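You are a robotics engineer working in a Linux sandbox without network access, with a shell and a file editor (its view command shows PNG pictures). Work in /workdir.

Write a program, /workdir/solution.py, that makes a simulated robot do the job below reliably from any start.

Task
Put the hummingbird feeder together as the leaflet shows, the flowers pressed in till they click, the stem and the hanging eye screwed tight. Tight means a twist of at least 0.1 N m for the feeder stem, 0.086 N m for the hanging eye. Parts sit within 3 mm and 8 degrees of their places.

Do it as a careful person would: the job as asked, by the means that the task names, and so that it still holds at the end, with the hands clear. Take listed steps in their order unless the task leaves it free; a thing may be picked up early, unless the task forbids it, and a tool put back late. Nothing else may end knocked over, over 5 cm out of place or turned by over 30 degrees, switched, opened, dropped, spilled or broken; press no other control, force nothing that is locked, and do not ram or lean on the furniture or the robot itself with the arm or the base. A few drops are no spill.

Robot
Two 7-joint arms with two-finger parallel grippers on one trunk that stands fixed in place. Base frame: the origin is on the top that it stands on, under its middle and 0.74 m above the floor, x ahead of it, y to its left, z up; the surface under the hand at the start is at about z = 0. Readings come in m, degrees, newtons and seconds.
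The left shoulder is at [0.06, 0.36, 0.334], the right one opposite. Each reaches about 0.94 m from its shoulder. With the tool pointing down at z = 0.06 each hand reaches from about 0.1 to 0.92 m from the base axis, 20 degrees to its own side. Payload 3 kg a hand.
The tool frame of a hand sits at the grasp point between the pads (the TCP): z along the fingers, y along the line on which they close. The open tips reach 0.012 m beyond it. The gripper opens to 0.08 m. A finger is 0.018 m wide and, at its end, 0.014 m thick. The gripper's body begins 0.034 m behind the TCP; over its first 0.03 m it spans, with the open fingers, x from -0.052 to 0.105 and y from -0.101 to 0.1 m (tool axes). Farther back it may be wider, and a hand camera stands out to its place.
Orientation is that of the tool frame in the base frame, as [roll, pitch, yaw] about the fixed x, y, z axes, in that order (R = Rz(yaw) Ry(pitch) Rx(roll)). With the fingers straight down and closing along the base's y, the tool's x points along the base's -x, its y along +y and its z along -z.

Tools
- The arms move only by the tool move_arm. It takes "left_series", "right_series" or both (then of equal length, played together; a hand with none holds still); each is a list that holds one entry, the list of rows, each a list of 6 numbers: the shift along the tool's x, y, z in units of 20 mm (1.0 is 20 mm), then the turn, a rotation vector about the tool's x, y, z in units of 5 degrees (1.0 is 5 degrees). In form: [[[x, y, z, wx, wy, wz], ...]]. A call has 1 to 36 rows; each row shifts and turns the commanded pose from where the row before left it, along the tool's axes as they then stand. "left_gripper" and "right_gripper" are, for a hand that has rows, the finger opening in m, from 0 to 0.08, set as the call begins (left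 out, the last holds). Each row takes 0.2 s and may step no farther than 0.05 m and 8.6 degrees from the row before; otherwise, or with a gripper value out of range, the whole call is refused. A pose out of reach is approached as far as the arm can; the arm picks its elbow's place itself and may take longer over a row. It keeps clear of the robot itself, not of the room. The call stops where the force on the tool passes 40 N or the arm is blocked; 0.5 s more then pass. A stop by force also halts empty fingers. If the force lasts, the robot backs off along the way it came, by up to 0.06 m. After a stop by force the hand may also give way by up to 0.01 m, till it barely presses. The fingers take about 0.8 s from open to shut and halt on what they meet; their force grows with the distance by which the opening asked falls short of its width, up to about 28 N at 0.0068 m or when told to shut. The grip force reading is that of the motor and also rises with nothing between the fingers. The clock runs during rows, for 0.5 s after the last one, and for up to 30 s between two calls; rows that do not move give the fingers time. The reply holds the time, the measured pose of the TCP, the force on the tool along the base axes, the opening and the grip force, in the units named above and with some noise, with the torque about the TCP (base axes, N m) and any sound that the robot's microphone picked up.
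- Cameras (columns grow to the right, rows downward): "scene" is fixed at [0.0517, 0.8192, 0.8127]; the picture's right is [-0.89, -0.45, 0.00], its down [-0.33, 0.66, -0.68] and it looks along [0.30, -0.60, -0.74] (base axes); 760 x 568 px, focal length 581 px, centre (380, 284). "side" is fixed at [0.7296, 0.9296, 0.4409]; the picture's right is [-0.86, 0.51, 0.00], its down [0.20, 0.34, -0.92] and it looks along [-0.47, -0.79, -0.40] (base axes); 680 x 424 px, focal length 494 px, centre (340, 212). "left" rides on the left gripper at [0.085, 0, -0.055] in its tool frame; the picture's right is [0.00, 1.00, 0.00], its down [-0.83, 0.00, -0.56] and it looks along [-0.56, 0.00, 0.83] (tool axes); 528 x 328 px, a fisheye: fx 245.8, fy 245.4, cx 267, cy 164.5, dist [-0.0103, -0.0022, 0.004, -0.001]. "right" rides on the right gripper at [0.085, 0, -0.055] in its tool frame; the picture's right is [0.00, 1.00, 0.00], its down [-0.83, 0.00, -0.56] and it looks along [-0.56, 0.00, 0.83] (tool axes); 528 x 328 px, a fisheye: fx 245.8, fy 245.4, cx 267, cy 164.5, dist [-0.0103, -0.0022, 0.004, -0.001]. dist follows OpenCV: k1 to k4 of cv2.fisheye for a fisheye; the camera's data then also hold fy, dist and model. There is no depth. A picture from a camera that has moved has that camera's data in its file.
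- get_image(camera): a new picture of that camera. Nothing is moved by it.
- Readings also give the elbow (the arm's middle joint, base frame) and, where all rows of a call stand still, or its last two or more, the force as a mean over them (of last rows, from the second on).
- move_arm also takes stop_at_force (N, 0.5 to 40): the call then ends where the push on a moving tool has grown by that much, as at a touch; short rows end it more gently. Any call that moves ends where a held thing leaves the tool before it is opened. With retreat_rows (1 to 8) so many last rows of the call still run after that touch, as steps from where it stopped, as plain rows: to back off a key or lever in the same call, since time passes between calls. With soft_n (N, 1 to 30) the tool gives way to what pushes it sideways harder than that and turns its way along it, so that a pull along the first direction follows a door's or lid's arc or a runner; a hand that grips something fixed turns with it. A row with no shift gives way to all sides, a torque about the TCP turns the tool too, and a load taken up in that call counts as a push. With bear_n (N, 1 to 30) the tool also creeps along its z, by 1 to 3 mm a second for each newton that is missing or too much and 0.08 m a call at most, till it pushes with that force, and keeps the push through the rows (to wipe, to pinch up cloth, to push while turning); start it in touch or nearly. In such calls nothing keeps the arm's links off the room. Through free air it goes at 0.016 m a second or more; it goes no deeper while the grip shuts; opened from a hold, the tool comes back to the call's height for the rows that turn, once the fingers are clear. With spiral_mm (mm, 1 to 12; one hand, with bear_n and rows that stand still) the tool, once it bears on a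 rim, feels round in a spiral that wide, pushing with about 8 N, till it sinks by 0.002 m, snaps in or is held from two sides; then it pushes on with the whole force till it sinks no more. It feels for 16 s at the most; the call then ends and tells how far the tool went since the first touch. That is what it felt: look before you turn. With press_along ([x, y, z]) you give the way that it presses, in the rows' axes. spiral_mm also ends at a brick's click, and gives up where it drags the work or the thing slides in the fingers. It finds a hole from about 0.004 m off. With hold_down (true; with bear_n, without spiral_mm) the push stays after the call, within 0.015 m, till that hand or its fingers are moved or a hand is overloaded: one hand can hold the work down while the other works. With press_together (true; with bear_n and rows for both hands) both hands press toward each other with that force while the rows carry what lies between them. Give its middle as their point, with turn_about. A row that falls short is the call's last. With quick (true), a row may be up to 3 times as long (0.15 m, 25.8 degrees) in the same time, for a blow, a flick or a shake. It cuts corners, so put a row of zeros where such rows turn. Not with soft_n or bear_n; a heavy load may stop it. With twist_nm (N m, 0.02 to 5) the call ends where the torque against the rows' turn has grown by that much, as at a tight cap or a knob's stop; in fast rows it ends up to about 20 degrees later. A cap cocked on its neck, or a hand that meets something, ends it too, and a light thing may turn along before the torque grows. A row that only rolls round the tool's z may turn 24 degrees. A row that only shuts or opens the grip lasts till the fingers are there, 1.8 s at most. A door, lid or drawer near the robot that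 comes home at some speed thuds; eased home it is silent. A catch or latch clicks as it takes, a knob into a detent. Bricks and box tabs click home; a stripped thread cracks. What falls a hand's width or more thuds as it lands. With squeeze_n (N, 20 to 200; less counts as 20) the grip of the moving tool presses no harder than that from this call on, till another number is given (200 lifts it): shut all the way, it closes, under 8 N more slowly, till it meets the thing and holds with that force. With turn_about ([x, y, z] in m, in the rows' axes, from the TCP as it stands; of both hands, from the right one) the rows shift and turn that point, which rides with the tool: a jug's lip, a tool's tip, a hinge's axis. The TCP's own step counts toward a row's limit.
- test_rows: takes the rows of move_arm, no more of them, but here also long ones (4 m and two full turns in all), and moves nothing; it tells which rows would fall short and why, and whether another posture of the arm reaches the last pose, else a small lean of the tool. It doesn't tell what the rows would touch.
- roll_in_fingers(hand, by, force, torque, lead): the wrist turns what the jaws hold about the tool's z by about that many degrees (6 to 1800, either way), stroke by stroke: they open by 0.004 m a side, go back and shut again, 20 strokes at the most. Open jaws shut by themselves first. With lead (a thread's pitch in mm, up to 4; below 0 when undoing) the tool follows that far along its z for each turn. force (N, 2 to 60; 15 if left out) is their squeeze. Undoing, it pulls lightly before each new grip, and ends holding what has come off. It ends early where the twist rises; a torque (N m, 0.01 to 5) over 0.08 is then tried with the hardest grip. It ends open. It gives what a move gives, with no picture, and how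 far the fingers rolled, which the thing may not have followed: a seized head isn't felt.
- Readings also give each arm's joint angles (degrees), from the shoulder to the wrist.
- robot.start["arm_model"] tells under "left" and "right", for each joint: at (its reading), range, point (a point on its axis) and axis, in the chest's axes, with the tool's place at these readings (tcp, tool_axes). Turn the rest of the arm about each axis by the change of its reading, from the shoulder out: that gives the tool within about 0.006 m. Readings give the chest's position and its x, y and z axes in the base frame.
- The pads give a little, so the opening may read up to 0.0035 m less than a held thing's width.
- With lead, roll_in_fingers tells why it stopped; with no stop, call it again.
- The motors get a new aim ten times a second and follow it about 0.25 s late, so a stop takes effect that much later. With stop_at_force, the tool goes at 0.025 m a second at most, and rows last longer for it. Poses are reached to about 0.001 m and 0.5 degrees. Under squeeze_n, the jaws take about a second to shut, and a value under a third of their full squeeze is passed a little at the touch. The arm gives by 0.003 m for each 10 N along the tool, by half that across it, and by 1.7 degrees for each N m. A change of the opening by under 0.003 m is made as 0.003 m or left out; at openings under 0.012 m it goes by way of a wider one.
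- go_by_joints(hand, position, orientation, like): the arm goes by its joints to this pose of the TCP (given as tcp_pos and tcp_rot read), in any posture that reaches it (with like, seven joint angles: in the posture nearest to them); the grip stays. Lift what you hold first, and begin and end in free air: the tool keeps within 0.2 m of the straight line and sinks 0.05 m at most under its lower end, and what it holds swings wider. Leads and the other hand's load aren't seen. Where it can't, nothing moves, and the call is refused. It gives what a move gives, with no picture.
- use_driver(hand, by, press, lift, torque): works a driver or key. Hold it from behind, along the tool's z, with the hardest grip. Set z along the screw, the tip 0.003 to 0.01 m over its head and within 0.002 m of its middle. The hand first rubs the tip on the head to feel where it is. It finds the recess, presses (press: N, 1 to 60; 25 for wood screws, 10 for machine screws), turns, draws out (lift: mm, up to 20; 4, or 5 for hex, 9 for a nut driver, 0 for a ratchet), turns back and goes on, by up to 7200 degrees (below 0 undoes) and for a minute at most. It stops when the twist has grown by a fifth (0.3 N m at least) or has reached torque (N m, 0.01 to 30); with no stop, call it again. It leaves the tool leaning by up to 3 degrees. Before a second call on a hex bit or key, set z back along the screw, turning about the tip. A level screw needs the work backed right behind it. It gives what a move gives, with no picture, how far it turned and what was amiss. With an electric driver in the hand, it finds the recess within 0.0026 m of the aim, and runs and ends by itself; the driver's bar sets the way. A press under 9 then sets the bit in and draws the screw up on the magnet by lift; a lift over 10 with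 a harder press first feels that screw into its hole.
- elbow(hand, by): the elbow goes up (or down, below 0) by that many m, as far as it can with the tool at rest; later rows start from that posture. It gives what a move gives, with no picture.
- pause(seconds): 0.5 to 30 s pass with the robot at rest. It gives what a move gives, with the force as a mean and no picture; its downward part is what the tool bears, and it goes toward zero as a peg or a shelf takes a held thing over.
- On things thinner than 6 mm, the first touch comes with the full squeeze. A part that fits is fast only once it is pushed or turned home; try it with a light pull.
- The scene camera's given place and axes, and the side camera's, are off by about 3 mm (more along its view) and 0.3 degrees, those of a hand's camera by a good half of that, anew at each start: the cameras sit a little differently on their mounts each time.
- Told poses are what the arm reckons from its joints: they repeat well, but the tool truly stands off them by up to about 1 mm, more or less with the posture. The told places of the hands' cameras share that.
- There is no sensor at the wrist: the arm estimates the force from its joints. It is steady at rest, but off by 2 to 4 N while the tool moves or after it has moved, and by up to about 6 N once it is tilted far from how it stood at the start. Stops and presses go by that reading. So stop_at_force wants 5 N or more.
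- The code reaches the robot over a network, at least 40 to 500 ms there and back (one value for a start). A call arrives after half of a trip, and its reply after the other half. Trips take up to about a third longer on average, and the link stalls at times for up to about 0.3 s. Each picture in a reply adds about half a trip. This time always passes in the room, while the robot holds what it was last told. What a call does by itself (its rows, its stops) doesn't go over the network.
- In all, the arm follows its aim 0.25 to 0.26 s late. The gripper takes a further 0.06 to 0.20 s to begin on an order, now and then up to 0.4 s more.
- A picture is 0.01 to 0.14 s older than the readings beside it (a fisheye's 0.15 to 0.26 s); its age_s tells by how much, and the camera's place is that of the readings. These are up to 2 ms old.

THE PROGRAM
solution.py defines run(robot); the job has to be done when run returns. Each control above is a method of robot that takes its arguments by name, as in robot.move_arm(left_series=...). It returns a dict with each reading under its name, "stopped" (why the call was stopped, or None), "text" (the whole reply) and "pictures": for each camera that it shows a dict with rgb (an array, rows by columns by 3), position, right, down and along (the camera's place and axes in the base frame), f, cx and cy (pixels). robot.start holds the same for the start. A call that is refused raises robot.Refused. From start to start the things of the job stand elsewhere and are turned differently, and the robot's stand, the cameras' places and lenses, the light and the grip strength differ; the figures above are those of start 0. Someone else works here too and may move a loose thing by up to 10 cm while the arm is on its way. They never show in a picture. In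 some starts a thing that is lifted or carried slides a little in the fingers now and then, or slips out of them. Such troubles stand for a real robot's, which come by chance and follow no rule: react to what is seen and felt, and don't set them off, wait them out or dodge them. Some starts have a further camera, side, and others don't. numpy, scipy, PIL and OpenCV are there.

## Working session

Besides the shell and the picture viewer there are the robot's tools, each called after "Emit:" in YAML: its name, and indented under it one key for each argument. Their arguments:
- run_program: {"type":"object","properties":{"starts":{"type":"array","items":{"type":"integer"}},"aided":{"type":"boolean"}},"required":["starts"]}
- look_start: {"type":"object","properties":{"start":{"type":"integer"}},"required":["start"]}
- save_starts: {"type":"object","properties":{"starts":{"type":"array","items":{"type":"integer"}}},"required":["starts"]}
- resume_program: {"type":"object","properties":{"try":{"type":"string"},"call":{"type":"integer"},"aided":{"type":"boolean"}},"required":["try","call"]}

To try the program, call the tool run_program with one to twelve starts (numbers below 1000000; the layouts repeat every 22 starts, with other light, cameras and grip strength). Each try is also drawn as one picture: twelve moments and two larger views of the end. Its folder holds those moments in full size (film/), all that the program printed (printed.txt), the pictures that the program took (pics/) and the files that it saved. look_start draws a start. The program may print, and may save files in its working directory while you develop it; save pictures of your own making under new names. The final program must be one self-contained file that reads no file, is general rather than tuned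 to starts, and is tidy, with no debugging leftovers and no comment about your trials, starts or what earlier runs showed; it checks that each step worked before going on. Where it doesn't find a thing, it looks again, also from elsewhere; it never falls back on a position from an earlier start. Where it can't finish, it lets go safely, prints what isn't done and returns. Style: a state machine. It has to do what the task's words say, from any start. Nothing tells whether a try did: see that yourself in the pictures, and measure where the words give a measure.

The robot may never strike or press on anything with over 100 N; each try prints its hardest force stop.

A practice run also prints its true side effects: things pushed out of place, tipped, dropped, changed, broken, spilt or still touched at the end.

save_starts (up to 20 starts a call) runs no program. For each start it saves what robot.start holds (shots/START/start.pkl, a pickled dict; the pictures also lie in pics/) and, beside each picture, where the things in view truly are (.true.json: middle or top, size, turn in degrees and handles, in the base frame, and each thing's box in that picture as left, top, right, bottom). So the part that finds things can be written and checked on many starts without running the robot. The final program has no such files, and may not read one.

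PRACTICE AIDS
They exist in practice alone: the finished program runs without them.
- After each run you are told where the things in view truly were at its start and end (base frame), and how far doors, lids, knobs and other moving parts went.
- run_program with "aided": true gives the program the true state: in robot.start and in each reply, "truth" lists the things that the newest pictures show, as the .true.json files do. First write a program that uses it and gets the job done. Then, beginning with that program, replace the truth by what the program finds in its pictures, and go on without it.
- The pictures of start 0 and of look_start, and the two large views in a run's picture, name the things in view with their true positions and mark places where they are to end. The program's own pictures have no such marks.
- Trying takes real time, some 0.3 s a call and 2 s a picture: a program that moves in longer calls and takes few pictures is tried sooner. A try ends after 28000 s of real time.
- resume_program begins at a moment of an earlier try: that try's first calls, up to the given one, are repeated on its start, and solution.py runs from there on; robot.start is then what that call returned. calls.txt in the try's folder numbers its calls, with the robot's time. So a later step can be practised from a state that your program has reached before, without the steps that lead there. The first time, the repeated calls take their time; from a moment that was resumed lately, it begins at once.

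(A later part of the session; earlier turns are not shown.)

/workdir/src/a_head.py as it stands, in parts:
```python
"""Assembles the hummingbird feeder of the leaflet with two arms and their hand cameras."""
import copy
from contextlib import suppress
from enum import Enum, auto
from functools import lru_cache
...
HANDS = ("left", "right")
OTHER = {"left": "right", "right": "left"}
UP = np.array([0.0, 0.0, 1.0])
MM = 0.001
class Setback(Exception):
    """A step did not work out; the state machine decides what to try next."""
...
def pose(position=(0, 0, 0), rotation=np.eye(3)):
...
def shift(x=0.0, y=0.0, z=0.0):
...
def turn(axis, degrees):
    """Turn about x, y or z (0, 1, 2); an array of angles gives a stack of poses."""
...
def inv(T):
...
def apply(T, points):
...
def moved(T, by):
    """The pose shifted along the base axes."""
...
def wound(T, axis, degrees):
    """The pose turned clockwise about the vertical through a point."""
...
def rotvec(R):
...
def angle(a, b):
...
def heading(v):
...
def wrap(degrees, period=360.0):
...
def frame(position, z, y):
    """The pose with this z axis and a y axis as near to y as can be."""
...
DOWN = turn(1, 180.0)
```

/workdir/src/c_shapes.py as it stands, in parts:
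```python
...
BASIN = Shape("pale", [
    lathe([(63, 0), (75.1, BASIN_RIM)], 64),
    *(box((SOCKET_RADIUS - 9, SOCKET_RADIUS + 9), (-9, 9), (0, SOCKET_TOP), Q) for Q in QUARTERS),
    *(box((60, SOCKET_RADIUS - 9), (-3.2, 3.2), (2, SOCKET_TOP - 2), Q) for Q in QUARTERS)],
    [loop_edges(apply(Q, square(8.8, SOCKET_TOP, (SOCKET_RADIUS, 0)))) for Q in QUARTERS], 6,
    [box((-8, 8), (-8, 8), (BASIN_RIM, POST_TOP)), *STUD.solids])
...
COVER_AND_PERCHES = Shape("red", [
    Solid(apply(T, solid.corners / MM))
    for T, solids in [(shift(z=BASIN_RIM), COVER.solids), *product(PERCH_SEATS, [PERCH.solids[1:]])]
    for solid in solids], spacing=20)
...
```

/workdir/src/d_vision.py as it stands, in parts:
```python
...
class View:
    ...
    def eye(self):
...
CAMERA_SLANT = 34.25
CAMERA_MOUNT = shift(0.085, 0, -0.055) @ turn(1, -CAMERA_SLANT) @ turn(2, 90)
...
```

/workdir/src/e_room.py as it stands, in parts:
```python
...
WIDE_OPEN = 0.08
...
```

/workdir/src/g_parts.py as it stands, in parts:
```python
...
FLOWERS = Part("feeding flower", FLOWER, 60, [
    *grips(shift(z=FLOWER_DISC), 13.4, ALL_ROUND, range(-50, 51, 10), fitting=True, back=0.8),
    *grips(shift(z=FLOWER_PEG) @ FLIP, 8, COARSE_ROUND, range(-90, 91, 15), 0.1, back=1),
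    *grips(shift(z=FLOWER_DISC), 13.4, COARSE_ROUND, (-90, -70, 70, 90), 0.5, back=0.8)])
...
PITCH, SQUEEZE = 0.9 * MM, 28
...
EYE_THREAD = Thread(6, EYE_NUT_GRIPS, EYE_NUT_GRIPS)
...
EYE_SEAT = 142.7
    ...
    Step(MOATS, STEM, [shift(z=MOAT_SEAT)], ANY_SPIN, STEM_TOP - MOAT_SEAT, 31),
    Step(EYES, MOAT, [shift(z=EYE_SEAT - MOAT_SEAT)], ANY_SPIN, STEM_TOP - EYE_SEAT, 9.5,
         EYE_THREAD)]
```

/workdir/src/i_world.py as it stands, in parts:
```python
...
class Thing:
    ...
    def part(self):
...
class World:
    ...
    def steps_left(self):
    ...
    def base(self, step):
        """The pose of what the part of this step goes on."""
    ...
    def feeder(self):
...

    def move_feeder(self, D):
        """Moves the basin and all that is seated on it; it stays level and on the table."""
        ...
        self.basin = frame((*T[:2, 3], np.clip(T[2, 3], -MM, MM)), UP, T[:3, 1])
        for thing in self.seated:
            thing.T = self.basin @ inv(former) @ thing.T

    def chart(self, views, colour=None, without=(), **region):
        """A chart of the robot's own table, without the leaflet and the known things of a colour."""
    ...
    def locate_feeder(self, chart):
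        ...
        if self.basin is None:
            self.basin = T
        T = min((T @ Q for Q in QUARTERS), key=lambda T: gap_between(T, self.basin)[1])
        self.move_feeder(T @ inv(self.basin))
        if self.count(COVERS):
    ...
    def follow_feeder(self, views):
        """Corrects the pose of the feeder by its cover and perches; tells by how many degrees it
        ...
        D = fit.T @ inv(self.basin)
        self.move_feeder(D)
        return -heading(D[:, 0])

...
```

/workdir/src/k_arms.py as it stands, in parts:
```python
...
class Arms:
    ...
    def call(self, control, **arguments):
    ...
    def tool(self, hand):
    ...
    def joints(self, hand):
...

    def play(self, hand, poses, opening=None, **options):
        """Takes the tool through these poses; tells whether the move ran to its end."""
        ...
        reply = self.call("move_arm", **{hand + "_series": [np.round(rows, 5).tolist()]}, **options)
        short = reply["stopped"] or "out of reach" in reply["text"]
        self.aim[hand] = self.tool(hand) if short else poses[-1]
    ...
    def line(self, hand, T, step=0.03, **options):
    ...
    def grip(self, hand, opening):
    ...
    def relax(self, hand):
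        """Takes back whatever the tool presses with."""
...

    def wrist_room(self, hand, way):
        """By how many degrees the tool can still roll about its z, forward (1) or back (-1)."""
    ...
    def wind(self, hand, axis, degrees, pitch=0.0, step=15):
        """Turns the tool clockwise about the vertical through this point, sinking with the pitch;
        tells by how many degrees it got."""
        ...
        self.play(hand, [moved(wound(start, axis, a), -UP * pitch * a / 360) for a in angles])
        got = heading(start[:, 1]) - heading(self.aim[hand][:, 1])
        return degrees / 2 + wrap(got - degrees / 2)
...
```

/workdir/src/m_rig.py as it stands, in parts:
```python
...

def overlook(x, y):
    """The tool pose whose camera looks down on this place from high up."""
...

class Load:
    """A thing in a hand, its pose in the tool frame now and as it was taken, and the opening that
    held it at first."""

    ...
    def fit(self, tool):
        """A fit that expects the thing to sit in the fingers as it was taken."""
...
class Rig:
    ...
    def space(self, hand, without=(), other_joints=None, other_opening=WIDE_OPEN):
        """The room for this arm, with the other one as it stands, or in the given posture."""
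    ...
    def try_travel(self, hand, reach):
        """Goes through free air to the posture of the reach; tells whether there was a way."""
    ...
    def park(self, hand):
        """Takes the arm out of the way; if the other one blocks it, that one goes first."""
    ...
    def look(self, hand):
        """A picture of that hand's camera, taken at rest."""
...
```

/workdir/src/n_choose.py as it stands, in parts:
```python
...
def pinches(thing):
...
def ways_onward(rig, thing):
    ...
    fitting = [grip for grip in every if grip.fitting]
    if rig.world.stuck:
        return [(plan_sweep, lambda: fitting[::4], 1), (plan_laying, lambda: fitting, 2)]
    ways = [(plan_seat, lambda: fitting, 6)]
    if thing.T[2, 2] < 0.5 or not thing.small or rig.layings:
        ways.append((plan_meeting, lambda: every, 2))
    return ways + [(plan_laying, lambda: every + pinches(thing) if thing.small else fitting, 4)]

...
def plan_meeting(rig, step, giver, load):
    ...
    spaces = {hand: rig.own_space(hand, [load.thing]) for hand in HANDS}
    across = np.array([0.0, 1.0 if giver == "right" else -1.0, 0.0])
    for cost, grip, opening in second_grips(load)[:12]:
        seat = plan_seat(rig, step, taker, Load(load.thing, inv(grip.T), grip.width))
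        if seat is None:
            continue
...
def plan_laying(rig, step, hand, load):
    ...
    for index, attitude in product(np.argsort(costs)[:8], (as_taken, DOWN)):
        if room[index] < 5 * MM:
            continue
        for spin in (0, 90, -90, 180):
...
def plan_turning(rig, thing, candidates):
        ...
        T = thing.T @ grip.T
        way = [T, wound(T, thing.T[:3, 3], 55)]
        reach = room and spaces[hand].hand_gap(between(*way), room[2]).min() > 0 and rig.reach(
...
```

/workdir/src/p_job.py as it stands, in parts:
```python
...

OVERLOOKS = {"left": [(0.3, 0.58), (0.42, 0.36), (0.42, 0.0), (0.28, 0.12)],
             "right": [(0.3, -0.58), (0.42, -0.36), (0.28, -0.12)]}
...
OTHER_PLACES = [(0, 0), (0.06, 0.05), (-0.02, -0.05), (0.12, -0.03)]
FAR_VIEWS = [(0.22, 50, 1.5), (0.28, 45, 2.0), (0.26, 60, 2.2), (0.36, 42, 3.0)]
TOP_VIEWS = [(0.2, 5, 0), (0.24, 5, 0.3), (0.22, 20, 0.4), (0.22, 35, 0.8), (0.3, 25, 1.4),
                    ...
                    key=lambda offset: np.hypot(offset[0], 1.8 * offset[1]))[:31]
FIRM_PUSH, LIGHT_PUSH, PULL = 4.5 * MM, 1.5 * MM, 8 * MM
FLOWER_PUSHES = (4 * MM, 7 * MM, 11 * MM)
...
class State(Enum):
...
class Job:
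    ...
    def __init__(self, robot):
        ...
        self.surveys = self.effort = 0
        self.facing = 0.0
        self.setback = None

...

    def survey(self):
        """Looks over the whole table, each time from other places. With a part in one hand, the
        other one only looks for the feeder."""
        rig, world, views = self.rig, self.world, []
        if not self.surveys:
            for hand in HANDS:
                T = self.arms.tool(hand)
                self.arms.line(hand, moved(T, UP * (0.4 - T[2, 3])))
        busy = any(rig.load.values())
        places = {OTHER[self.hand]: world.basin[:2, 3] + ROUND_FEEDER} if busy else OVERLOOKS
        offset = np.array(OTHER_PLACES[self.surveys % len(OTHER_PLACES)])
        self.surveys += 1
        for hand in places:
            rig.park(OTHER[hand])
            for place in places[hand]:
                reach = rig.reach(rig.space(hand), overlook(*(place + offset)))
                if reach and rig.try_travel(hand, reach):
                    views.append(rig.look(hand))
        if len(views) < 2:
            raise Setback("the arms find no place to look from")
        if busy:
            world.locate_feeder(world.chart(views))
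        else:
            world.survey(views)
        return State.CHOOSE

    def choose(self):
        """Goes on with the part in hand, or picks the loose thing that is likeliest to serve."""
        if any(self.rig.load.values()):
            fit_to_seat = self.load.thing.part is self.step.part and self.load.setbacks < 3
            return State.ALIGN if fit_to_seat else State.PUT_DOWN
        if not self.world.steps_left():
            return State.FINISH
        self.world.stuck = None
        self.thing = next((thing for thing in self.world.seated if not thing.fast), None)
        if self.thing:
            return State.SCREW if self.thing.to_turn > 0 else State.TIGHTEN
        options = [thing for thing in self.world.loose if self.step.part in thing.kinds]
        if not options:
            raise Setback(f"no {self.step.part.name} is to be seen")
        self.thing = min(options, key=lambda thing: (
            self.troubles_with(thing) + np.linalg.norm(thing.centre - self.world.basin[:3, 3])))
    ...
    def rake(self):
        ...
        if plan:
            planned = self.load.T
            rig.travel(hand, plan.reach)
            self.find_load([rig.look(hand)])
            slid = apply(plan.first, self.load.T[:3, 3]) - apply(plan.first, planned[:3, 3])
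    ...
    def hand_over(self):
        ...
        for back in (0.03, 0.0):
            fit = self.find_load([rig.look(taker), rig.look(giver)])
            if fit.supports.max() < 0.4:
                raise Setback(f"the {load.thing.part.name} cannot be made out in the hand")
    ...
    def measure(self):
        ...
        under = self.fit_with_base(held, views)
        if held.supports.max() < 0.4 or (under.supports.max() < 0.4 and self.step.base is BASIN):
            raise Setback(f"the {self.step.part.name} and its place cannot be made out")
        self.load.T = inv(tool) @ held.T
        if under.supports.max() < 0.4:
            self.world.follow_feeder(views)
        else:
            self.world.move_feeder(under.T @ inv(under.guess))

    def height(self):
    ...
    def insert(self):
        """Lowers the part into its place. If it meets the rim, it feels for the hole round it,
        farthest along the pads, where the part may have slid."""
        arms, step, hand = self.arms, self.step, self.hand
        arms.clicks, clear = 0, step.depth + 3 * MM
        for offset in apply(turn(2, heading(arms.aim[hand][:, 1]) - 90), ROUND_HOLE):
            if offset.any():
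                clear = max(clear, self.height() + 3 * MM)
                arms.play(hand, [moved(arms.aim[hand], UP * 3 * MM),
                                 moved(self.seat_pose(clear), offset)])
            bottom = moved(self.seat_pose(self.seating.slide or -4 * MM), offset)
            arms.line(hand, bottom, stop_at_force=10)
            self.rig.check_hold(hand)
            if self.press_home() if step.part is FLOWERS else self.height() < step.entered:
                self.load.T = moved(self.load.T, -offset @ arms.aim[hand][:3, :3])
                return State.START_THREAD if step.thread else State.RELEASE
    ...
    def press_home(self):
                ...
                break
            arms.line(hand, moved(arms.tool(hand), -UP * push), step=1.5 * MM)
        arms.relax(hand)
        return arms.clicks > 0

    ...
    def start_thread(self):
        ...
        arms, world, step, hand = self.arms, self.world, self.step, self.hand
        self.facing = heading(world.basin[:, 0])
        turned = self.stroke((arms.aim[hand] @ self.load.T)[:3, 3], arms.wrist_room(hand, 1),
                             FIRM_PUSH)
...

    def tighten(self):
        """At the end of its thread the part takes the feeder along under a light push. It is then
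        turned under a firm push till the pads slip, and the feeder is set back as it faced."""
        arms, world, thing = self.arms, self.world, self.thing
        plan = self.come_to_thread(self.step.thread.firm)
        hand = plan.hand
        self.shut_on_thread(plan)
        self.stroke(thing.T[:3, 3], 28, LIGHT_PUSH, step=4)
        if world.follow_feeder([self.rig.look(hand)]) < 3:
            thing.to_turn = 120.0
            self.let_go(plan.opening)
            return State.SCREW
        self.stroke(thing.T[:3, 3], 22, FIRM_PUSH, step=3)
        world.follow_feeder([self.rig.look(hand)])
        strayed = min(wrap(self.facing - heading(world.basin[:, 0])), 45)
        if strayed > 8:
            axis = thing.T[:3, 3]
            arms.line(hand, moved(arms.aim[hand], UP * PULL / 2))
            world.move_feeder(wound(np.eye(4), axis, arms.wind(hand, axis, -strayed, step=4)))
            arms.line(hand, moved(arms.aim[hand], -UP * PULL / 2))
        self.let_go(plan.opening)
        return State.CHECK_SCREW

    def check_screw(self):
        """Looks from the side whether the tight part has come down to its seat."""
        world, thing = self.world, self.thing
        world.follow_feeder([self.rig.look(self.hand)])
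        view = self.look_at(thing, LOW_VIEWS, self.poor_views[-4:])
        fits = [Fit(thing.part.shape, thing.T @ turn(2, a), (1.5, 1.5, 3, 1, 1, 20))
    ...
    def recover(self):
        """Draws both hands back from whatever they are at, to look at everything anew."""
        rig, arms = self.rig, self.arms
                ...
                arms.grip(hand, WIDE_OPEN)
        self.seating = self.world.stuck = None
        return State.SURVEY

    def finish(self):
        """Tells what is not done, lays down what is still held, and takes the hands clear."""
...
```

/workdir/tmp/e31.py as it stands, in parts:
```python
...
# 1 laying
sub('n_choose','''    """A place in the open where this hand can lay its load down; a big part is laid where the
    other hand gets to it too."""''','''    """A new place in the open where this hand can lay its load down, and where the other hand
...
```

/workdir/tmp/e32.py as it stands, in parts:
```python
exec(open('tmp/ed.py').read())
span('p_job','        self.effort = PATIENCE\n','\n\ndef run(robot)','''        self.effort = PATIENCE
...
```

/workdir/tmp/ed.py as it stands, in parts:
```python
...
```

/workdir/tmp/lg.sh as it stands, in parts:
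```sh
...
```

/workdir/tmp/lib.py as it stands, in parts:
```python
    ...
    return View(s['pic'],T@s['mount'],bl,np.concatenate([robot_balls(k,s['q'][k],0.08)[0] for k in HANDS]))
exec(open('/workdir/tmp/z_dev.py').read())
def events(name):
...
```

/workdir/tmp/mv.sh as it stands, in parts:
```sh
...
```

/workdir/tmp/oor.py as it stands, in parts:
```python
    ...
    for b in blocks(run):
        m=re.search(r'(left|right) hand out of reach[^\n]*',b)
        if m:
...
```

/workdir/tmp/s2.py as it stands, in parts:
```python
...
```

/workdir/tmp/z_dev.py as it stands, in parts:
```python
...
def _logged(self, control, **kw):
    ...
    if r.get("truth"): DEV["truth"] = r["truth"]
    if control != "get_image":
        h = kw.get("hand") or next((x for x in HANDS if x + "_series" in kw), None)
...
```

```bash
cd /workdir; cat > tmp/e33.py <<'EOF'
exec(open('tmp/ed.py').read())
# levelling about the point of interest
span('i_world','    def move_feeder(self, D):','        for thing in self.seated:\n            thing.T = self.basin','''    def move_feeder(self, D, point):
        """Moves the basin and all that is seated on it as D moves that point of the feeder; it
        stays level and on the table."""
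        former = self.basin
        self.basin = moved(wound(former, point, -heading(D[:, 0])), apply(D, point) - point)
        self.basin[2, 3] = np.clip(self.basin[2, 3], -MM, MM)
''')
sub('i_world','''            self.basin = T
        T = min(''','''            self.basin = frame(T[:3, 3], UP, T[:3, 1])
        T = min(''')
sub('i_world','self.move_feeder(T @ inv(self.basin))','self.move_feeder(T @ inv(self.basin), self.basin[:3, 3])')
sub('i_world','        self.move_feeder(D)\n','        self.move_feeder(D, apply(self.basin, COVER_AND_PERCHES.middle))\n')
sub('p_job','''        else:
            self.world.move_feeder(under.T @ inv(under.guess))''','''        else:
            self.world.move_feeder(under.T @ inv(under.guess), held.T[:3, 3])''')
sub('p_job','''            self.world.move_feeder(under.T @ inv(under.guess))
        self.thing.T = fit.T''','''            self.world.move_feeder(under.T @ inv(under.guess), fit.T[:3, 3])
        self.thing.T = fit.T''')
# tighten
span('p_job','    def tighten(self):','    def check_screw','''    def tighten(self):
        """At the end of its thread the part takes the feeder along under a light push. It is then
        turned under a firm push till the pads slip, and the feeder is set back as it faced."""
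        arms, world, thing = self.arms, self.world, self.thing
        plan = self.come_to_thread(self.step.thread.firm)
        hand, axis = plan.hand, thing.T[:3, 3]
        self.shut_on_thread(plan)
        arms.line(hand, moved(arms.aim[hand], -UP * LIGHT_PUSH))
        for _ in range(2):
            arms.wind(hand, axis, 24, PITCH, step=4)
            if world.follow_feeder([self.rig.look(hand)]) > 3:
                break
        else:
            thing.to_turn = 120.0
            arms.relax(hand)
            self.let_go(plan.opening)
            return State.SCREW
        self.stroke(thing.T[:3, 3], 22, FIRM_PUSH - LIGHT_PUSH, step=3)
        world.follow_feeder([self.rig.look(hand)])
        strayed, axis = min(wrap(self.facing - heading(world.basin[:, 0])), 60), thing.T[:3, 3]
        if strayed > 8:
            arms.line(hand, moved(arms.aim[hand], UP * PULL / 2))
            world.move_feeder(wound(np.eye(4), axis, arms.wind(hand, axis, -strayed, step=4)), axis)
            arms.line(hand, moved(arms.aim[hand], -UP * PULL / 2))
        self.let_go(plan.opening)
        return State.CHECK_SCREW

''')
sub('p_job','4.5 * MM, 1.5 * MM, 8 * MM','4.5 * MM, 0.8 * MM, 8 * MM')
sub('n_choose','wound(T, thing.T[:3, 3], 55)]','wound(T, thing.T[:3, 3], 70)]')
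sub('p_job','''        self.facing = heading(world.basin[:, 0])
''','')
sub('p_job','''            world.survey(views)
        return State.CHOOSE''','''            world.survey(views)
        return State.CHOOSE''')
# insert
span('p_job','        for offset in apply(turn(2, heading(arms.aim','                clear = max','''        offsets = apply(turn(2, heading(arms.aim[hand][:, 1]) - 90), ROUND_HOLE + ROUND_HOLE[:1])
        for number, offset in enumerate(offsets):
            if number:
''')
sub('p_job','''            if self.press_home() if step.part is FLOWERS else self.height() < step.entered:
''','''            entered = self.press_home() if step.part is FLOWERS else self.height() < step.entered
            if entered or (step.thread and number == len(ROUND_HOLE)):
''')
sub('p_job','''        farthest along the pads, where the part may have slid."""''','''        farthest along the pads, where the part may have slid. A thread is tried in any case."""''')
sub('g_parts','STEM_TOP - EYE_SEAT, 9.5,\n         EYE_THREAD)]','STEM_TOP - EYE_SEAT, 6.9,\n         EYE_THREAD)]')
# recover: first try again on the spot
sub('p_job','''        """Draws both hands back from whatever they are at, to look at everything anew."""''','''        """Draws both hands back from whatever they are at, to look at everything anew. With a part
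        in hand, every other try goes without that."""''')
sub('p_job','''        self.seating = self.world.stuck = None
        return State.SURVEY
''','''        self.seating = self.world.stuck = None
        at_once = any(load and load.setbacks % 2 for load in rig.load.values())
        return State.CHOOSE if at_once else State.SURVEY
''')
# winds are tested first
span('k_arms','    def play(self, hand','        short = reply','''    def series(self, hand, poses):
        rows = []
        for A, B in zip([self.aim[hand]] + poses, poses):
            D = inv(A) @ B
            rows.append([*(D[:3, 3] / 0.02), *(np.degrees(rotvec(D[:3, :3])) / 5)])
        return {hand + "_series": [np.round(rows, 5).tolist()]}

    def play(self, hand, poses, opening=None, **options):
        """Takes the tool through these poses; tells whether the move ran to its end."""
        if opening is not None:
            options[hand + "_gripper"] = float(np.clip(opening, 0, WIDE_OPEN))
        reply = self.call("move_arm", **self.series(hand, poses), **options)
''')
span('k_arms','        """Turns the tool clockwise about the vertical','        got = heading','''        """Turns the tool clockwise about the vertical through this point, sinking with the pitch,
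        and keeps off where the arm would fall short; tells by how many degrees it got."""
        start = self.aim[hand]
        angles = np.linspace(0, degrees, int(abs(degrees) / step) + 2)[1:]
        poses = [moved(wound(start, axis, a), -UP * pitch * a / 360) for a in angles]
        verdict = self.call("test_rows", **self.series(hand, poses))["text"]
        short = re.search(r"fall short: row (\\d+)", verdict)
        self.play(hand, poses[:max(int(short[1]) - 2, 0)] or [start] if short else poses)
''')
sub('a_head','import copy\n','import copy\nimport re\n')
sub('/workdir/tmp/z_dev.py','if control != "get_image":','if control == "test_rows" and "fall short" in r["text"]: log("TEST", r["text"][:200])\n    if control not in ("get_image", "test_rows"):')
# lying stem as a rake
span('n_choose','    if rig.world.stuck:\n        return [(plan_sweep','    if thing.T[2, 2] < 0.5','''    ways = [(plan_sweep, lambda: fitting[::4], 1) if rig.world.stuck
            else (plan_seat, lambda: fitting, 6)]
''')
sub('n_choose','''        seat = plan_seat(rig, step, taker, Load(load.thing, inv(grip.T), grip.width))
''','''        seat = onward(rig, step, taker, Load(load.thing, inv(grip.T), grip.width))
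''')
sub('n_choose','''    across = np.array([0.0, 1.0 if giver''','''    onward = plan_laying if rig.world.stuck else plan_seat
    across = np.array([0.0, 1.0 if giver''')
sub('n_choose','''        if room[index] < 5 * MM:
            continue''','''        if room[index] < 5 * MM or attitude[2, 2] > -0.3:
            continue''')
sub('n_choose','every + pinches(thing) if thing.small else fitting, 4)]','every + pinches(thing) if thing.small else every, 4)]')
sub('p_job','''        self.find_load([rig.look(taker), rig.look(giver)])
        return State.ALIGN''','''        self.find_load([rig.look(taker), rig.look(giver)])
        return State.RAKE if self.world.stuck else State.ALIGN''')
sub('p_job','''            planned = self.load.T
''','''            planned = self.load.T
            rig.park(OTHER[hand])
''')
# search behind
span('p_job','    def survey(self):','    def choose(self)','''    def survey(self):
        """Looks over the table, and beside the robot too if the next part is missing. With a part
        in one hand, the other one only looks for the feeder."""
        world = self.world
        if not self.surveys:
            for hand in HANDS:
                T = self.arms.tool(hand)
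                self.arms.line(hand, moved(T, UP * (0.4 - T[2, 3])))
        self.surveys += 1
        if any(self.rig.load.values()):
            views = self.look_over({OTHER[self.hand]: (*world.basin[:2, 3], 0) + ROUND_FEEDER})
            world.locate_feeder(world.chart(views))
            return State.CHOOSE
        views = self.look_over(OVERLOOKS)
        world.survey(views)
        if self.facing is None:
            self.facing = heading(world.basin[:, 0])
        if world.steps_left() and not self.unfinished() and not self.options():
            world.survey(views + self.look_over(BESIDE_ROBOT))
        return State.CHOOSE

    def look_over(self, places):
        """Pictures from high above these places, each time a little off in another way."""
        rig, views = self.rig, []
        offset = np.array(OTHER_PLACES[(self.surveys - 1) % len(OTHER_PLACES)])
        for hand in places:
            rig.park(OTHER[hand])
            for place in places[hand]:
                reach = rig.reach(rig.space(hand), overlook(*(place + offset)))
                if reach and rig.try_travel(hand, reach):
                    views.append(rig.look(hand))
        if len(views) < 2:
            raise Setback("the arms find no place to look from")
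        return views

    def options(self):
        return [thing for thing in self.world.loose if self.step.part in thing.kinds]

    def unfinished(self):
        """The part that stands on its thread and is not yet tight, if there is one."""
        return next((thing for thing in self.world.seated if not thing.fast), None)

''')
sub('p_job','self.thing = next((thing for thing in self.world.seated if not thing.fast), None)','self.thing = self.unfinished()')
sub('p_job','''        options = [thing for thing in self.world.loose if self.step.part in thing.kinds]
        if not options:
''','''        if not self.options():
''')
sub('p_job','self.thing = min(options, key=','self.thing = min(self.options(), key=')
sub('p_job','''        self.facing = 0.0
        self.setback = None''','''        self.facing = self.setback = None''')
span('p_job','OVERLOOKS = {','FAR_VIEWS =','''OVERLOOKS = {"left": [(0.3, 0.58, 0), (0.42, 0.36, 0), (0.42, 0.0, 0), (0.28, 0.12, 0)],
             "right": [(0.3, -0.58, 0), (0.42, -0.36, 0), (0.28, -0.12, 0)]}
BESIDE_ROBOT = {"left": [(0.04, 0.74, 90), (0.17, 0.7, 60), (0.28, 0.14, -50)],
                "right": [(0.04, -0.74, -90), (0.17, -0.7, -60), (0.28, -0.14, 50)]}
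ROUND_FEEDER = np.array([(0.1, -0.1, 0), (0.1, 0.1, 0), (0.0, 0.0, 0)])
OTHER_PLACES = [(0, 0, 0), (0.06, 0.05, 0), (-0.02, -0.05, 0), (0.12, -0.03, 0)]
''')
span('m_rig','def overlook(x, y):','\n\nclass Load','''def overlook(x, y, yaw=0):
    """The tool pose whose camera looks down on this place from high up."""
    return (shift(x, y, 0.46) @ turn(2, yaw) @ turn(1, CAMERA_SLANT - 5) @ DOWN
            @ pose(-CAMERA_MOUNT[:3, 3]))
''')
EOF
python tmp/e33.py; tmp/build.sh tmp/z_dev.py; sed -n '/^def wound/,/^def /p;/^def moved/,/^def /p' src/a_head.py | grep -v '^$' | head -14; sed -n '/^def faked/,$p' tmp/lib.py | head -5; grep -n "test_rows\|class Fake" tmp/lib.py
cat > tmp/t44.py <<'EOF'
exec(open('tmp/lib.py').read()); exec(open('tmp/worlds.py').read())
j=job_for(9)
for h in HANDS:
    for off in OTHER_PLACES:
        print(h,[ (lambda r: r and round(r.cost,1))(j.rig.reach(j.rig.space(h),overlook(*(p+np.array(off))))) for p in BESIDE_ROBOT[h]])
j=state('031_start19',805,'fetch'); j=faked(j); j.rig.layings=[]; t=time.time()
p=plan_fetch(j.rig,j.step,j.thing); print(j.world.stuck is not None,p and (p.hand,p.onward.__name__,round(p.cost,1)),time.time()-t)
EOF
export OMP_NUM_THREADS=1; python tmp/t44.py
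```

```text
3049 solution.py
def moved(T, by):
    """The pose shifted along the base axes."""
    return pose(by) @ T
def wound(T, axis, degrees):
def wound(T, axis, degrees):
    """The pose turned clockwise about the vertical through a point."""
    return pose(axis) @ turn(2, -degrees) @ pose(-axis) @ T
def nudge(step):
left [np.float64(0.2), np.float64(0.2), np.float64(0.3)]
left [np.float64(0.2), np.float64(0.1), np.float64(0.3)]
left [np.float64(0.2), np.float64(0.1), np.float64(0.3)]
left [np.float64(0.2), np.float64(0.4), np.float64(0.3)]
right [np.float64(0.2), np.float64(0.2), np.float64(0.3)]
right [np.float64(0.2), np.float64(0.1), np.float64(0.3)]
right [np.float64(0.2), np.float64(0.7), np.float64(0.3)]
right [np.float64(0.5), np.float64(0.2), np.float64(0.5)]
True ('left', 'plan_meeting', np.float64(7.8)) 1.2078537940979004
```

```bash
cd /workdir; tmp/lg.sh 031_start9 | sed -n '6,7p' | cut -c1-600; grep -E '^\[(3[3-9][0-9]|4[01][0-9]) ' runs/031_start9/log.txt | grep -E "FLOWER.*COVER|->" | cut -c1-200 | tail -n 5; tmp/mv.sh 031_start9 1 420 140 | grep -v pause | grep -n "40 N" | head -3 | cut -c1-200; tmp/mv.sh 031_start14 818 828 190
```

```text
[236] INSPECT -> CHOOSE (hanging eye, 0.47, 0.26, 0.01, tilt 90) [242] I(flower, 0.52, 0.11, 0.01, tilt 0) [253] Fright [266] A [420] INSERT SETBACK the flower does not go into its place  [451] A [463] In [469] ok
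[480] I(flower, 0.22, -0.15, 0.01, tilt 37) [489] Fleft [503] A [505] In [511] ok
193:318 mv right  [379.3 212.5 66.6] F [-2.3 -2.6 9.4] M [0.05 0.14 0.11] gap 12.8 23.2 {the hardest at 40 N}
194:319 mv right  [379.5 212.9 66.6] F [-3.2 -4.6 15.2] M [0. 0.18 0.11] gap 12.8 22.6 {the hardest at 40 N}
195:320 mv right  [379.5 212.9 66.6] F [-0.2 0.8 1.3] M [0.15 0.09 0.11] gap 12.8 22.9 {the hardest at 40 N}
818 gj right  [230.5 60.3 81.2] F [ 2.6 -0.2 -0.4] M [-0.1 0.36 0.06] gap 80.0 0.0 {the hardest at 40 N}
819 pause {seconds: 0.5} {the hardest at 40 N}
821 gj right  [248.5 53.9 86.9] F [-0.7 0.4 0.3] M [-0.15 -0.08 0.01] gap 80.0 0.0 {the hardest at 40 N}
822 pause {seconds: 0.5} {the hardest at 40 N}
824 mv right {right_gripper: 0.04} [248.3 54.9 44. ] F [-0.8 -0.6 -0.7] M [0.05 0.01 0.01] gap 40.0 0.0 {the hardest at 40 N}
825 mv right {stop_at_force: 10} [242.5 55. 16. ] F [1. 0.4 2. ] M [-0.06 0.12 0.08] gap 40.0 0.1 stopped in row 1 (right hand): the force on the tool changed by as muc {the hardest at 40 N,
826 mv right  [242.5 55. 16. ] F [1.1 0.4 1.8] M [-0.07 0.11 0.08] gap 40.0 0.0 {the hardest at 40 N}
827 mv right {right_gripper: 0.048} [242.5 55. 16.3] F [ 0.2 -0.6 1.1] M [-0.05 0.03 0.07] gap 47.9 0.0 {the hardest at 40 N}
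828 mv right {stop_at_force: 15} [251.6 55. 60.4] F [-0.2 -0.6 -1. ] M [ 0.05 0.14 -0.07] gap 48.0 0.1 {the hardest at 40 N}
```

```bash
cd /workdir; grep -E '^\[(25[3-9]|26[0-6]|44[4-9]|45[01]) ' runs/031_start9/log.txt | cut -c1-190 | awk '!/  fit/ || /COVER/ || NR<4'; tmp/mv.sh 031_start9 266 281 120 | sed 's/{the hardest.*//; s/M \[[^]]*\]//'; tmp/mv.sh 031_start9 451 463 120 | sed 's/{the hardest.*//; s/M \[[^]]*\]//' | tail -n 4; grep -c . runs/031_start9/texts.txt; grep -n "hardest" runs/031_start9/moves.txt | head -2 | cut -c1-330; grep -n "hardest" runs/031_start14/moves.txt | head -1 | cut -c1-330; export OMP_NUM_THREADS=1; python tmp/s2.py 031_start9 261 265 450
```

```text
[253 403s]   fit | FLOWER d[-0.23  0.21  0.05] r[ 0.37 -0.55  3.47] sup[0.49] n[33]
[253 403s]   fit | FLOWER d[-0.07 -0.13  0.33] r[ 2.17 -3.02  0.28] sup[0.57] n[38]
[253 403s]   fit | FLOWER d[1.97 1.36 3.24] r[-3.3   4.9   2.95] sup[0.6] n[41]
[253 403s] FETCH -> ALIGN right cpu 2
[261 414s]   fit | FLOWER d[ 0.03 -0.76  0.32] r[-0.44 -0.22 -1.24] sup[0.55 0.7 ] n[37 68] | COVER d[ 1.34 -1.37 -0.49] r[-0.2  -0.01  0.02] sup[0.84 0.71] n[220 144]
[265 418s]   fit | FLOWER d[-0.02 -0.83  0.53] r[-0.26 -0.19 -0.35] sup[0.54 0.54] n[37 45] | COVER d[-0.02  0.23 -0.13] r[-0.31 -0.03  0.12] sup[0.88 0.76] n[228 127]
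[266 421s] ALIGN -> INSERT  cpu 3
[446 656s]   fit | FLOWER d[-0.27 -0.77  0.49] r[-0.11 -0.17 -0.9 ] sup[0.92 0.34] n[58 32] | COVER d[ 3.06  1.32 -0.52] r[-0.02 -0.17  0.38] sup[0.79 0.84] n[112 166]
[450 660s]   fit | FLOWER d[-0.11 -0.64  0.25] r[ 0.1  -0.07 -0.42] sup[0.71 0.53] n[44 47] | COVER d[-0.4  -0.22  0.47] r[-0.06 -0.13 -0.02] sup[0.6  0.78] n[107 146]
[451 663s] ALIGN -> INSERT  cpu 3
266 mv right  [380.3 213.1 72.7] F [1.3 1. 2.9]  gap 12.8 23.3 
267 mv right {stop_at_force: 10} [381. 215.4 66. ] F [1.8 0. 0. ]  gap 12.8 23.2 stopped in row 1 (rig
268 mv right  [380.3 214.1 66.2] F [ 0.3 -0.2 7.1]  gap 12.8 22.6 
269 mv right  [380.4 214.3 66.2] F [ 2. 1.7 11.8]  gap 12.8 23.2 
270 mv right  [379.6 212.6 66.6] F [3. 1.6 0.1]  gap 12.8 22.6 
271 mv right  [379.3 210.4 71.3] F [1.7 0.8 0.1]  gap 12.8 23.7 
272 mv right {stop_at_force: 10} [379.9 211.5 66.6] F [-0.1 0.2 0. ]  gap 12.8 23.0 stopped in row 1 
273 mv right  [379.4 211. 66.6] F [-1. -1.6 7.3]  gap 12.8 23.2 
274 mv right  [379.5 211.1 66.6] F [-0.7 -1. 12.8]  gap 12.8 22.6 
275 mv right  [379.1 210.4 66.7] F [ 2. 0.3 -0.6]  gap 12.8 23.2 
276 mv right  [380.6 214.6 72.5] F [ 2. 1.7 -1. ]  gap 12.8 23.2 
277 mv right {stop_at_force: 10} [381.1 214.8 66.4] F [2.5 0. 0.7]  gap 12.8 23.2 stopped in row 1 (ri
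278 mv right  [381.2 215.1 66.3] F [ 2.8 -1.9 7.7]  gap 12.8 23.2 
279 mv right  [381.3 215.4 66. ] F [ 2.1 -3.3 13.4]  gap 12.8 23.0 
280 mv right  [380.5 215.3 66. ] F [ 3. 0.9 -0.1]  gap 12.8 23.3 
281 mv right  [380.7 212.4 71.6] F [-1. 0.6 -0.2]  gap 12.8 22.9 
460 mv right  [340.2 166.8 66.8] F [ 2.2 -0.2 2.2]  gap 12.8 22.8 
461 mv right  [340.9 168.9 72.2] F [ 2.7 -1. 1.6]  gap 12.8 23.0 
462 mv right {stop_at_force: 10} [341.7 169.5 58.7] F [ 1. -1.7 7.9]  gap 12.8 23.2 {heard: snap, the ha
463 mv right  [341.5 169.4 58.7] F [ 1.2 -0.3 2.9]  gap 12.8 23.1 
25037
357:317 move_arm right {'stop_at_force': 10} [379.2 212.4  66.6] F [-0.3  0.9  1.4] M [0.15 0.1  0.12] gap 12.8 22.9 stopped in row 1 (right hand): the force on the tool passed its limit  {'stops so far': '1, the hardest at 40 N', 'stopped in row 1 (right hand)': 'the force on the tool passed its limit at 40 N (the readings are 
358:318 move_arm right {} [379.3 212.5  66.6] F [-2.3 -2.6  9.4] M [0.05 0.14 0.11] gap 12.8 23.2  {'stops so far': '1, the hardest at 40 N'}
438:426 move_arm right {'stop_at_force': 10} [ 450.7 -159.8   64.8] F [-0.4 -0.3  1.7] M [0.1  0.08 0.01] gap 12.6 44.5 stopped in row 1 (right hand): the force on the tool passed its limit  {'stops so far': '1, the hardest at 40 N', 'stopped in row 1 (right hand)': 'the force on the tool passed its limit at 40 N (the readings a
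```

View /workdir/tmp/v.png

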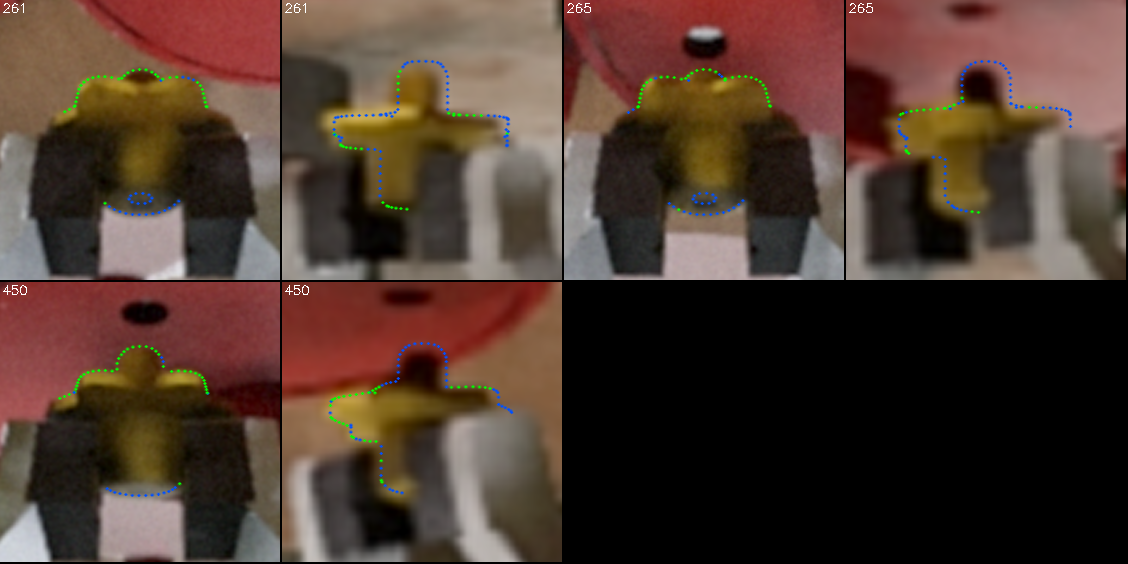

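```bash
cd /workdir; awk '$1>=266 && $1<=420 && /stop_at_force/' runs/031_start9/moves.txt | sed -E 's/.*\} \[ *([0-9.]+) +([0-9.]+) +([0-9.]+) *\] F.*/\1,\2,\3/' | tr '\n' ' '; echo; awk '$1==266{p=1} p&&/off aim/{print $3,$4,$5,$6} $1==290{exit}' runs/031_start9/moves.txt | tr '\n' ' ' | cut -c1-600; grep -A30 '^267 ' runs/031_start9/texts.txt | grep -i -m2 "stopped" | cut -c1-600; cat > tmp/t45.py <<'EOF'
exec(open('tmp/lib.py').read())
for n,tag in ((266,'insert'),(420,'recover'),(451,'insert')):
    j=state('031_start9',n,tag); T=j.arms.tool(j.hand)
    print(n,'basin',j.world.basin[:3,3]*1000,heading(j.world.basin[:,0]),'tool',T[:3,3]*1000,'lean',angle(T[:3,2],-UP),'y',T[:3,1],'flower',(T@j.load.T)[:3,3]*1000,'seat',(j.world.base(j.step)@j.seating.place)[:3,3]*1000, j.arms.joints(j.hand))
EOF
python tmp/t45.py
```

```text
381.,215.4,66. 379.9,211.5,66.6 381.1,214.8,66.4 380.7,213.4,66.3 379.8,213.1,66.6 381.5,214.5,66.5 379.7,214.9,66.6 379.5,211.2,66.6 381.8,216.2,66.1 380.6,211.3,66.6 379.2,212.4,66.6 381.9,215.6,66.5 380.2,216.5,66.5 380.4,210.2,66.6 378.9,211.5,66.7 382.4,215.8,66.6 380.,216.5,66.6 380.,210.4,66.7 381.1,217.7,66.8 382.8,213.8,66.6 377.9,214.7,66.5 382.1,211.4,66.8 378.5,214.,66.6 383.,213.8,66.5 378.2,215.7,66.6 382.8,211.2,66.5 377.6,212.5,66.7 382.8,215.9,66.5 379.,216.8,66.5 380.,209.4,66.6 377.9,209.8,66.7 
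[-0.22 -0.74 0.62] [0.17 [-0.7 -1.3 4.2] [-0.35 [0.1 0.2 7. ] [-0.8 -1.7 0.4] [-0.29 [-0.84 -2.2 -0.78] [-0.37 [-0.5 -0.5 4. ] [0.1 0.1 7. ] [-0.4 -0.7 0.1] [-0. [-0.31 -0.48 0.42] [-0.2 [0.1 0.3 3.9] [ [0.1 0.3 6.7] [-0.1 [-0.8 -0.1 0. ] [-0.71 -0.48 -0.48] [ [ 0.5 -0.5 4.1] [0. 0. 7.] [ [ 0.3 -1. 0.2] [ 0.05 -1.15 0.42] [0. 0.2 4. ] [0.3 0.4 7.1] [-0. 
stopped in row 1 (right hand): the force on the tool changed by as much as was asked; the commanded pose now lies on the row's line, as far along as the tool got
266 basin [328.01 210.96  -0.1 ] 3.4994565241158155 tool [380.3 213.1  72.7] lean 6.50688969977452 y [-0.95  0.3   0.01] flower [380.64 213.54  44.42] seat [380.92 214.2   31.8 ] [ 48.7  38.3  12.1 107.1 -11.3  29.5  -5.2]
420 basin [328.01 210.96  -0.1 ] 3.4994565241158155 tool [378.  210.   66.7] lean 6.299999999999991 y [-0.95  0.3  -0.  ] flower [378.45 210.3   38.42] seat [380.92 214.2   31.8 ] [ 47.2  38.7  13.6 107.7 -14.1  28.9  -3.2]
451 basin [336.44 222.76   0.28] 6.216346213722847 tool [341.3 167.5  72.4] lean 17.09999999999998 y [-0.91  0.42 -0.  ] flower [342.59 169.67  44.14] seat [342.18 170.07  32.18] [ 56.4  30.    4.5 127.4  -6.2   5.6   0.7]
```

```bash
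cd /workdir; cat runs/031_*/texts.txt | grep -E "^stopped" | sed -E 's/row [0-9]+/row N/; s/(left|right) hand/H/; s/[0-9]+(\.[0-9]+)? (N|m)/X/g' | cut -c1-330 | sort | uniq -c | sort -rn | head; cat runs/031_start11/texts.txt | grep -i "out of reach" | head -1 | cut -c1-400; tmp/mv.sh 031_start13 578 588 170 | grep -v pause; grep -E '^\[(51[0-9]|52[0-3]) ' runs/031_start13/log.txt | cut -c1-190 | sed -n '1,2p;$p'; grep -E '^\[(51[0-9]|52[0-3]) ' runs/031_start13/log.txt | grep COVER | cut -c1-200; tmp/lg.sh 031_start13 | sed -n '8,9p' | cut -c1-900
```

```text
    112 stopped in row N (H): the force on the tool changed by as much as was asked; the commanded pose now lies on the row's line, as far along as the tool got
      7 stopped in row N (H): the force on the tool passed its limit at X (the readings are from after the stop); the commanded pose is now the measured one
      4 stopped (H): the held thing left the tool; the commanded pose is now the measured one
      2 stopped in row N (H): the held thing left the tool; the commanded pose is now the measured one
left hand out of reach, approached as far as the arm can: row 3 (row 3: the arm would meet the other arm; short by 0.0 m and 6.0 degrees)
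578 gj left  [616.9 290.6 504.5] F [0. 0.5 1.1] M [-0.08 -0.12 0.12] gap 79.8 0.0 
579 gj left  [345.9 579.1 370.9] F [-1.5 1.2 0.7] M [-0.12 -0.3 0.01] gap 79.8 0.0 
580 gj right  [ 474. -436. 81.1] F [ 3. 0.4 -0.6] M [-0.2 0.21 0.17] gap 80.1 0.0 
583 gj right  [ 493. -429.3 88.1] F [ 2.8 1.3 -0.2] M [-0.29 0.16 0.11] gap 80.1 0.1 
586 mv right {right_gripper: 0.038} [ 483. -429.1 49.2] F [ 3.7 0.4 -0.9] M [-0.17 0.16 0.01] gap 38.2 0.1 
587 mv right {stop_at_force: 10} [ 479.7 -428.7 33.2] F [2.9 1.9 0.2] M [-0.51 0.26 0.01] gap 38.2 0.8 stopped in row 2 (right hand): the force on the tool changed by as 
588 mv right  [ 479.7 -428.7 33.2] F [ 2.8 2. -0.3] M [-0.52 0.25 0.02] gap 38.2 0.4 
[516 753s]   fit | FLOWER d[-0.27 -0.2   0.21] r[-0.29 -0.82  0.38] sup[0.69 0.64] n[41 68]
[516 753s]   fit | FLOWER d[-0.59 -0.55  0.23] r[-0.43 -0.95  0.13] sup[0.71 0.61] n[42 65]
[523 765s] ALIGN SETBACK the feeding flower and its place cannot be made out 
[523 765s]   fit | FLOWER d[-0.44 -0.36  0.24] r[-0.18 -0.42  2.1 ] sup[0.37 0.12] n[20  8] | COVER d[ 1.06  1.16 -0.14] r[-0.18  0.03 -0.11] sup[0.77 0.78] n[153 146]
[572] INSPECT -> CHOOSE (hanging eye, 0.57, 0.27, 0.01, tilt 93) [582] I(flower, 0.47, -0.44, 0.01, tilt 122) [587] FETCH SETBACK the fingers met something at the flower  [621] INSPECT -> CHOOSE (hanging eye, 0.57, 0.27, 0.01, tilt 90) [630] I(flower, 0.47, -0.44, 0.01, tilt 125) [639] FETCH -> PUT_DOWN right [646] PUT_DOWN -> INSPECT [652] I(flower, 0.43, -0.03, 0.01, tilt 123) [661] FETCH -> HAND_OVER right [678] HAND_OVER -> ALIGN [691] A [693] In [699] ok
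[711] I(stem, 0.46, -0.24, 0.05, tilt 0) [723] Fleft [737] A [738] INSERT -> START_THREAD [748] START_THREAD -> RELEASE [816] SCREW -> TIGHTEN [834] TIGHTEN -> SCREW [855] SCREW -> TIGHTEN [881] TIGHTEN -> CHECK_SCREW [887] CHECK_SCREW -> CHOOSE [893] I(rain guard, 0.45, 0.24, 0.04, tilt 0) [904] Fleft [909] ALIGN SETBACK the cannot be made out  [933] A [934] In [940] ok
```

```bash
cd /workdir; cat > tmp/e34.py <<'EOF'
exec(open('tmp/ed.py').read())
sub('k_arms','''    def wrist_room(self''','''    def press(self, hand, depth):
        """Aims straight down, that far below where the tool stands."""
        aim = self.aim[hand]
        self.line(hand, moved(aim, UP * (self.tool(hand)[2, 3] - depth - aim[2, 3])), step=1.5 * MM)

    def wrist_room(self''')
sub('p_job','''            arms.line(hand, moved(arms.tool(hand), -UP * push), step=1.5 * MM)
        arms.relax(hand)
''','''            arms.press(hand, push)
        arms.press(hand, 0)
''')
sub('p_job','''                                 moved(self.seat_pose(clear), offset)])
''','''                                 moved(self.seat_pose(clear), offset)])
                if number % 6 == 0:
                    self.measure()
                    arms.line(hand, moved(self.seat_pose(clear), offset))
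''')
span('p_job','        if held.supports.max() < 0.4 or (under','        if under.supports.max() < 0.4:\n            self.world.follow','''        if held.supports.max() < 0.2 or (under.supports.max() < 0.4 and self.step.base is BASIN):
            raise Setback(f"the {self.step.part.name} and its place cannot be made out")
        if held.supports.max() > 0.4:
            self.load.T = inv(tool) @ held.T
''')
EOF
python tmp/e34.py; tmp/build.sh tmp/z_dev.py; grep -E '^\[(90[4-9]) ' runs/031_start13/log.txt | cut -c1-200 | tail -n 5
```

```text
3058 solution.py
[909 1298s]   fit | COVER_AND_PERCHES d[ 14.6  -11.99  -0.  ] r[-0.   -0.    0.89] sup[0.06] n[25]
[909 1298s]   fit | COVER_AND_PERCHES d[ 14.59 -12.01  -0.  ] r[-0.   -0.    1.26] sup[0.05] n[25]
[909 1298s]   fit | COVER_AND_PERCHES d[ 14.62 -11.94  -0.  ] r[-0.   -0.    0.56] sup[0.05] n[24]
[909 1298s]   fit | COVER_AND_PERCHES d[ 14.58 -12.03  -0.  ] r[-0.   -0.    0.41] sup[0.05] n[25]
[909 1298s] ALIGN SETBACK the feeder cannot be made out 
```

```bash
cd /workdir; grep -E '^\[(90[4-9]) ' runs/031_start13/log.txt | grep -v COVER_AND | cut -c1-200 | tail -n 6; tmp/mv.sh 031_start13 903 909 120 | cut -c1-110; grep -E '^\[93[0-3] ' runs/031_start13/log.txt | grep STEM | cut -c1-200; cat > tmp/t46.py <<'EOF'
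exec(open('tmp/lib.py').read())
E=events('031_start13'); fs=[loads(b) for n,t,b in E if n==909 and t=='fit'][:30]
fits,views,bl=next(f for f in fs if len(f[0])==2)
grid([overlay(v,fits[1].shape,fits[1].T,330,160) for v in views],2)
EOF
export OMP_NUM_THREADS=1; python tmp/t46.py
```

```text
[904 1290s]   fit | GUARD d[ 0.23  0.29 -0.35] r[ 0.15 -2.19 -0.51] sup[0.8] n[52]
[904 1290s] FETCH -> ALIGN left cpu 0
[909 1298s]   fit | GUARD d[ 0.17  0.26 -0.02] r[ 0.24 -0.09  0.2 ] sup[0.84] n[81]
[909 1298s]   fit | GUARD d[ 0.03  0.08 -0.03] r[ 0.67 -0.16  0.63] sup[0.84] n[81]
[909 1298s]   fit | GUARD d[ 0.19  0.25 -0.05] r[ 0.21 -0.06  0.22] sup[0.84] n[81] | STEM d[0. 0. 0.] r[0. 0. 0.] sup[0.] n[0]
[909 1298s] ALIGN SETBACK the feeder cannot be made out 
903 pause {seconds: 0.5} 
905 gj left  [219.8 64.4 382. ] F [-1.9 2.6 -0.1] M [-0.24 -0.34 0.12] gap 27.6 38.6 
906 gj left  [219.8 64.9 291.7] F [-1.8 3.3 -0.6] M [-0.22 -0.36 0.12] gap 27.6 38.5 
907 mv left  [220.5 64.6 291.4] F [-1.6 3. -1.2] M [-0.24 -0.36 0.08] gap 27.6 38.8 
908 pause {seconds: 0.5} 
[932 1330s]   fit | GUARD d[ 0.2   0.27 -0.06] r[ 0.36 -0.01  0.32] sup[0.82 0.7 ] n[80  7] | STEM d[ 0.71 -0.97 -0.35] r[-0.07  0.15 -0.12] sup[0.  0.8] n[  0 206]
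```

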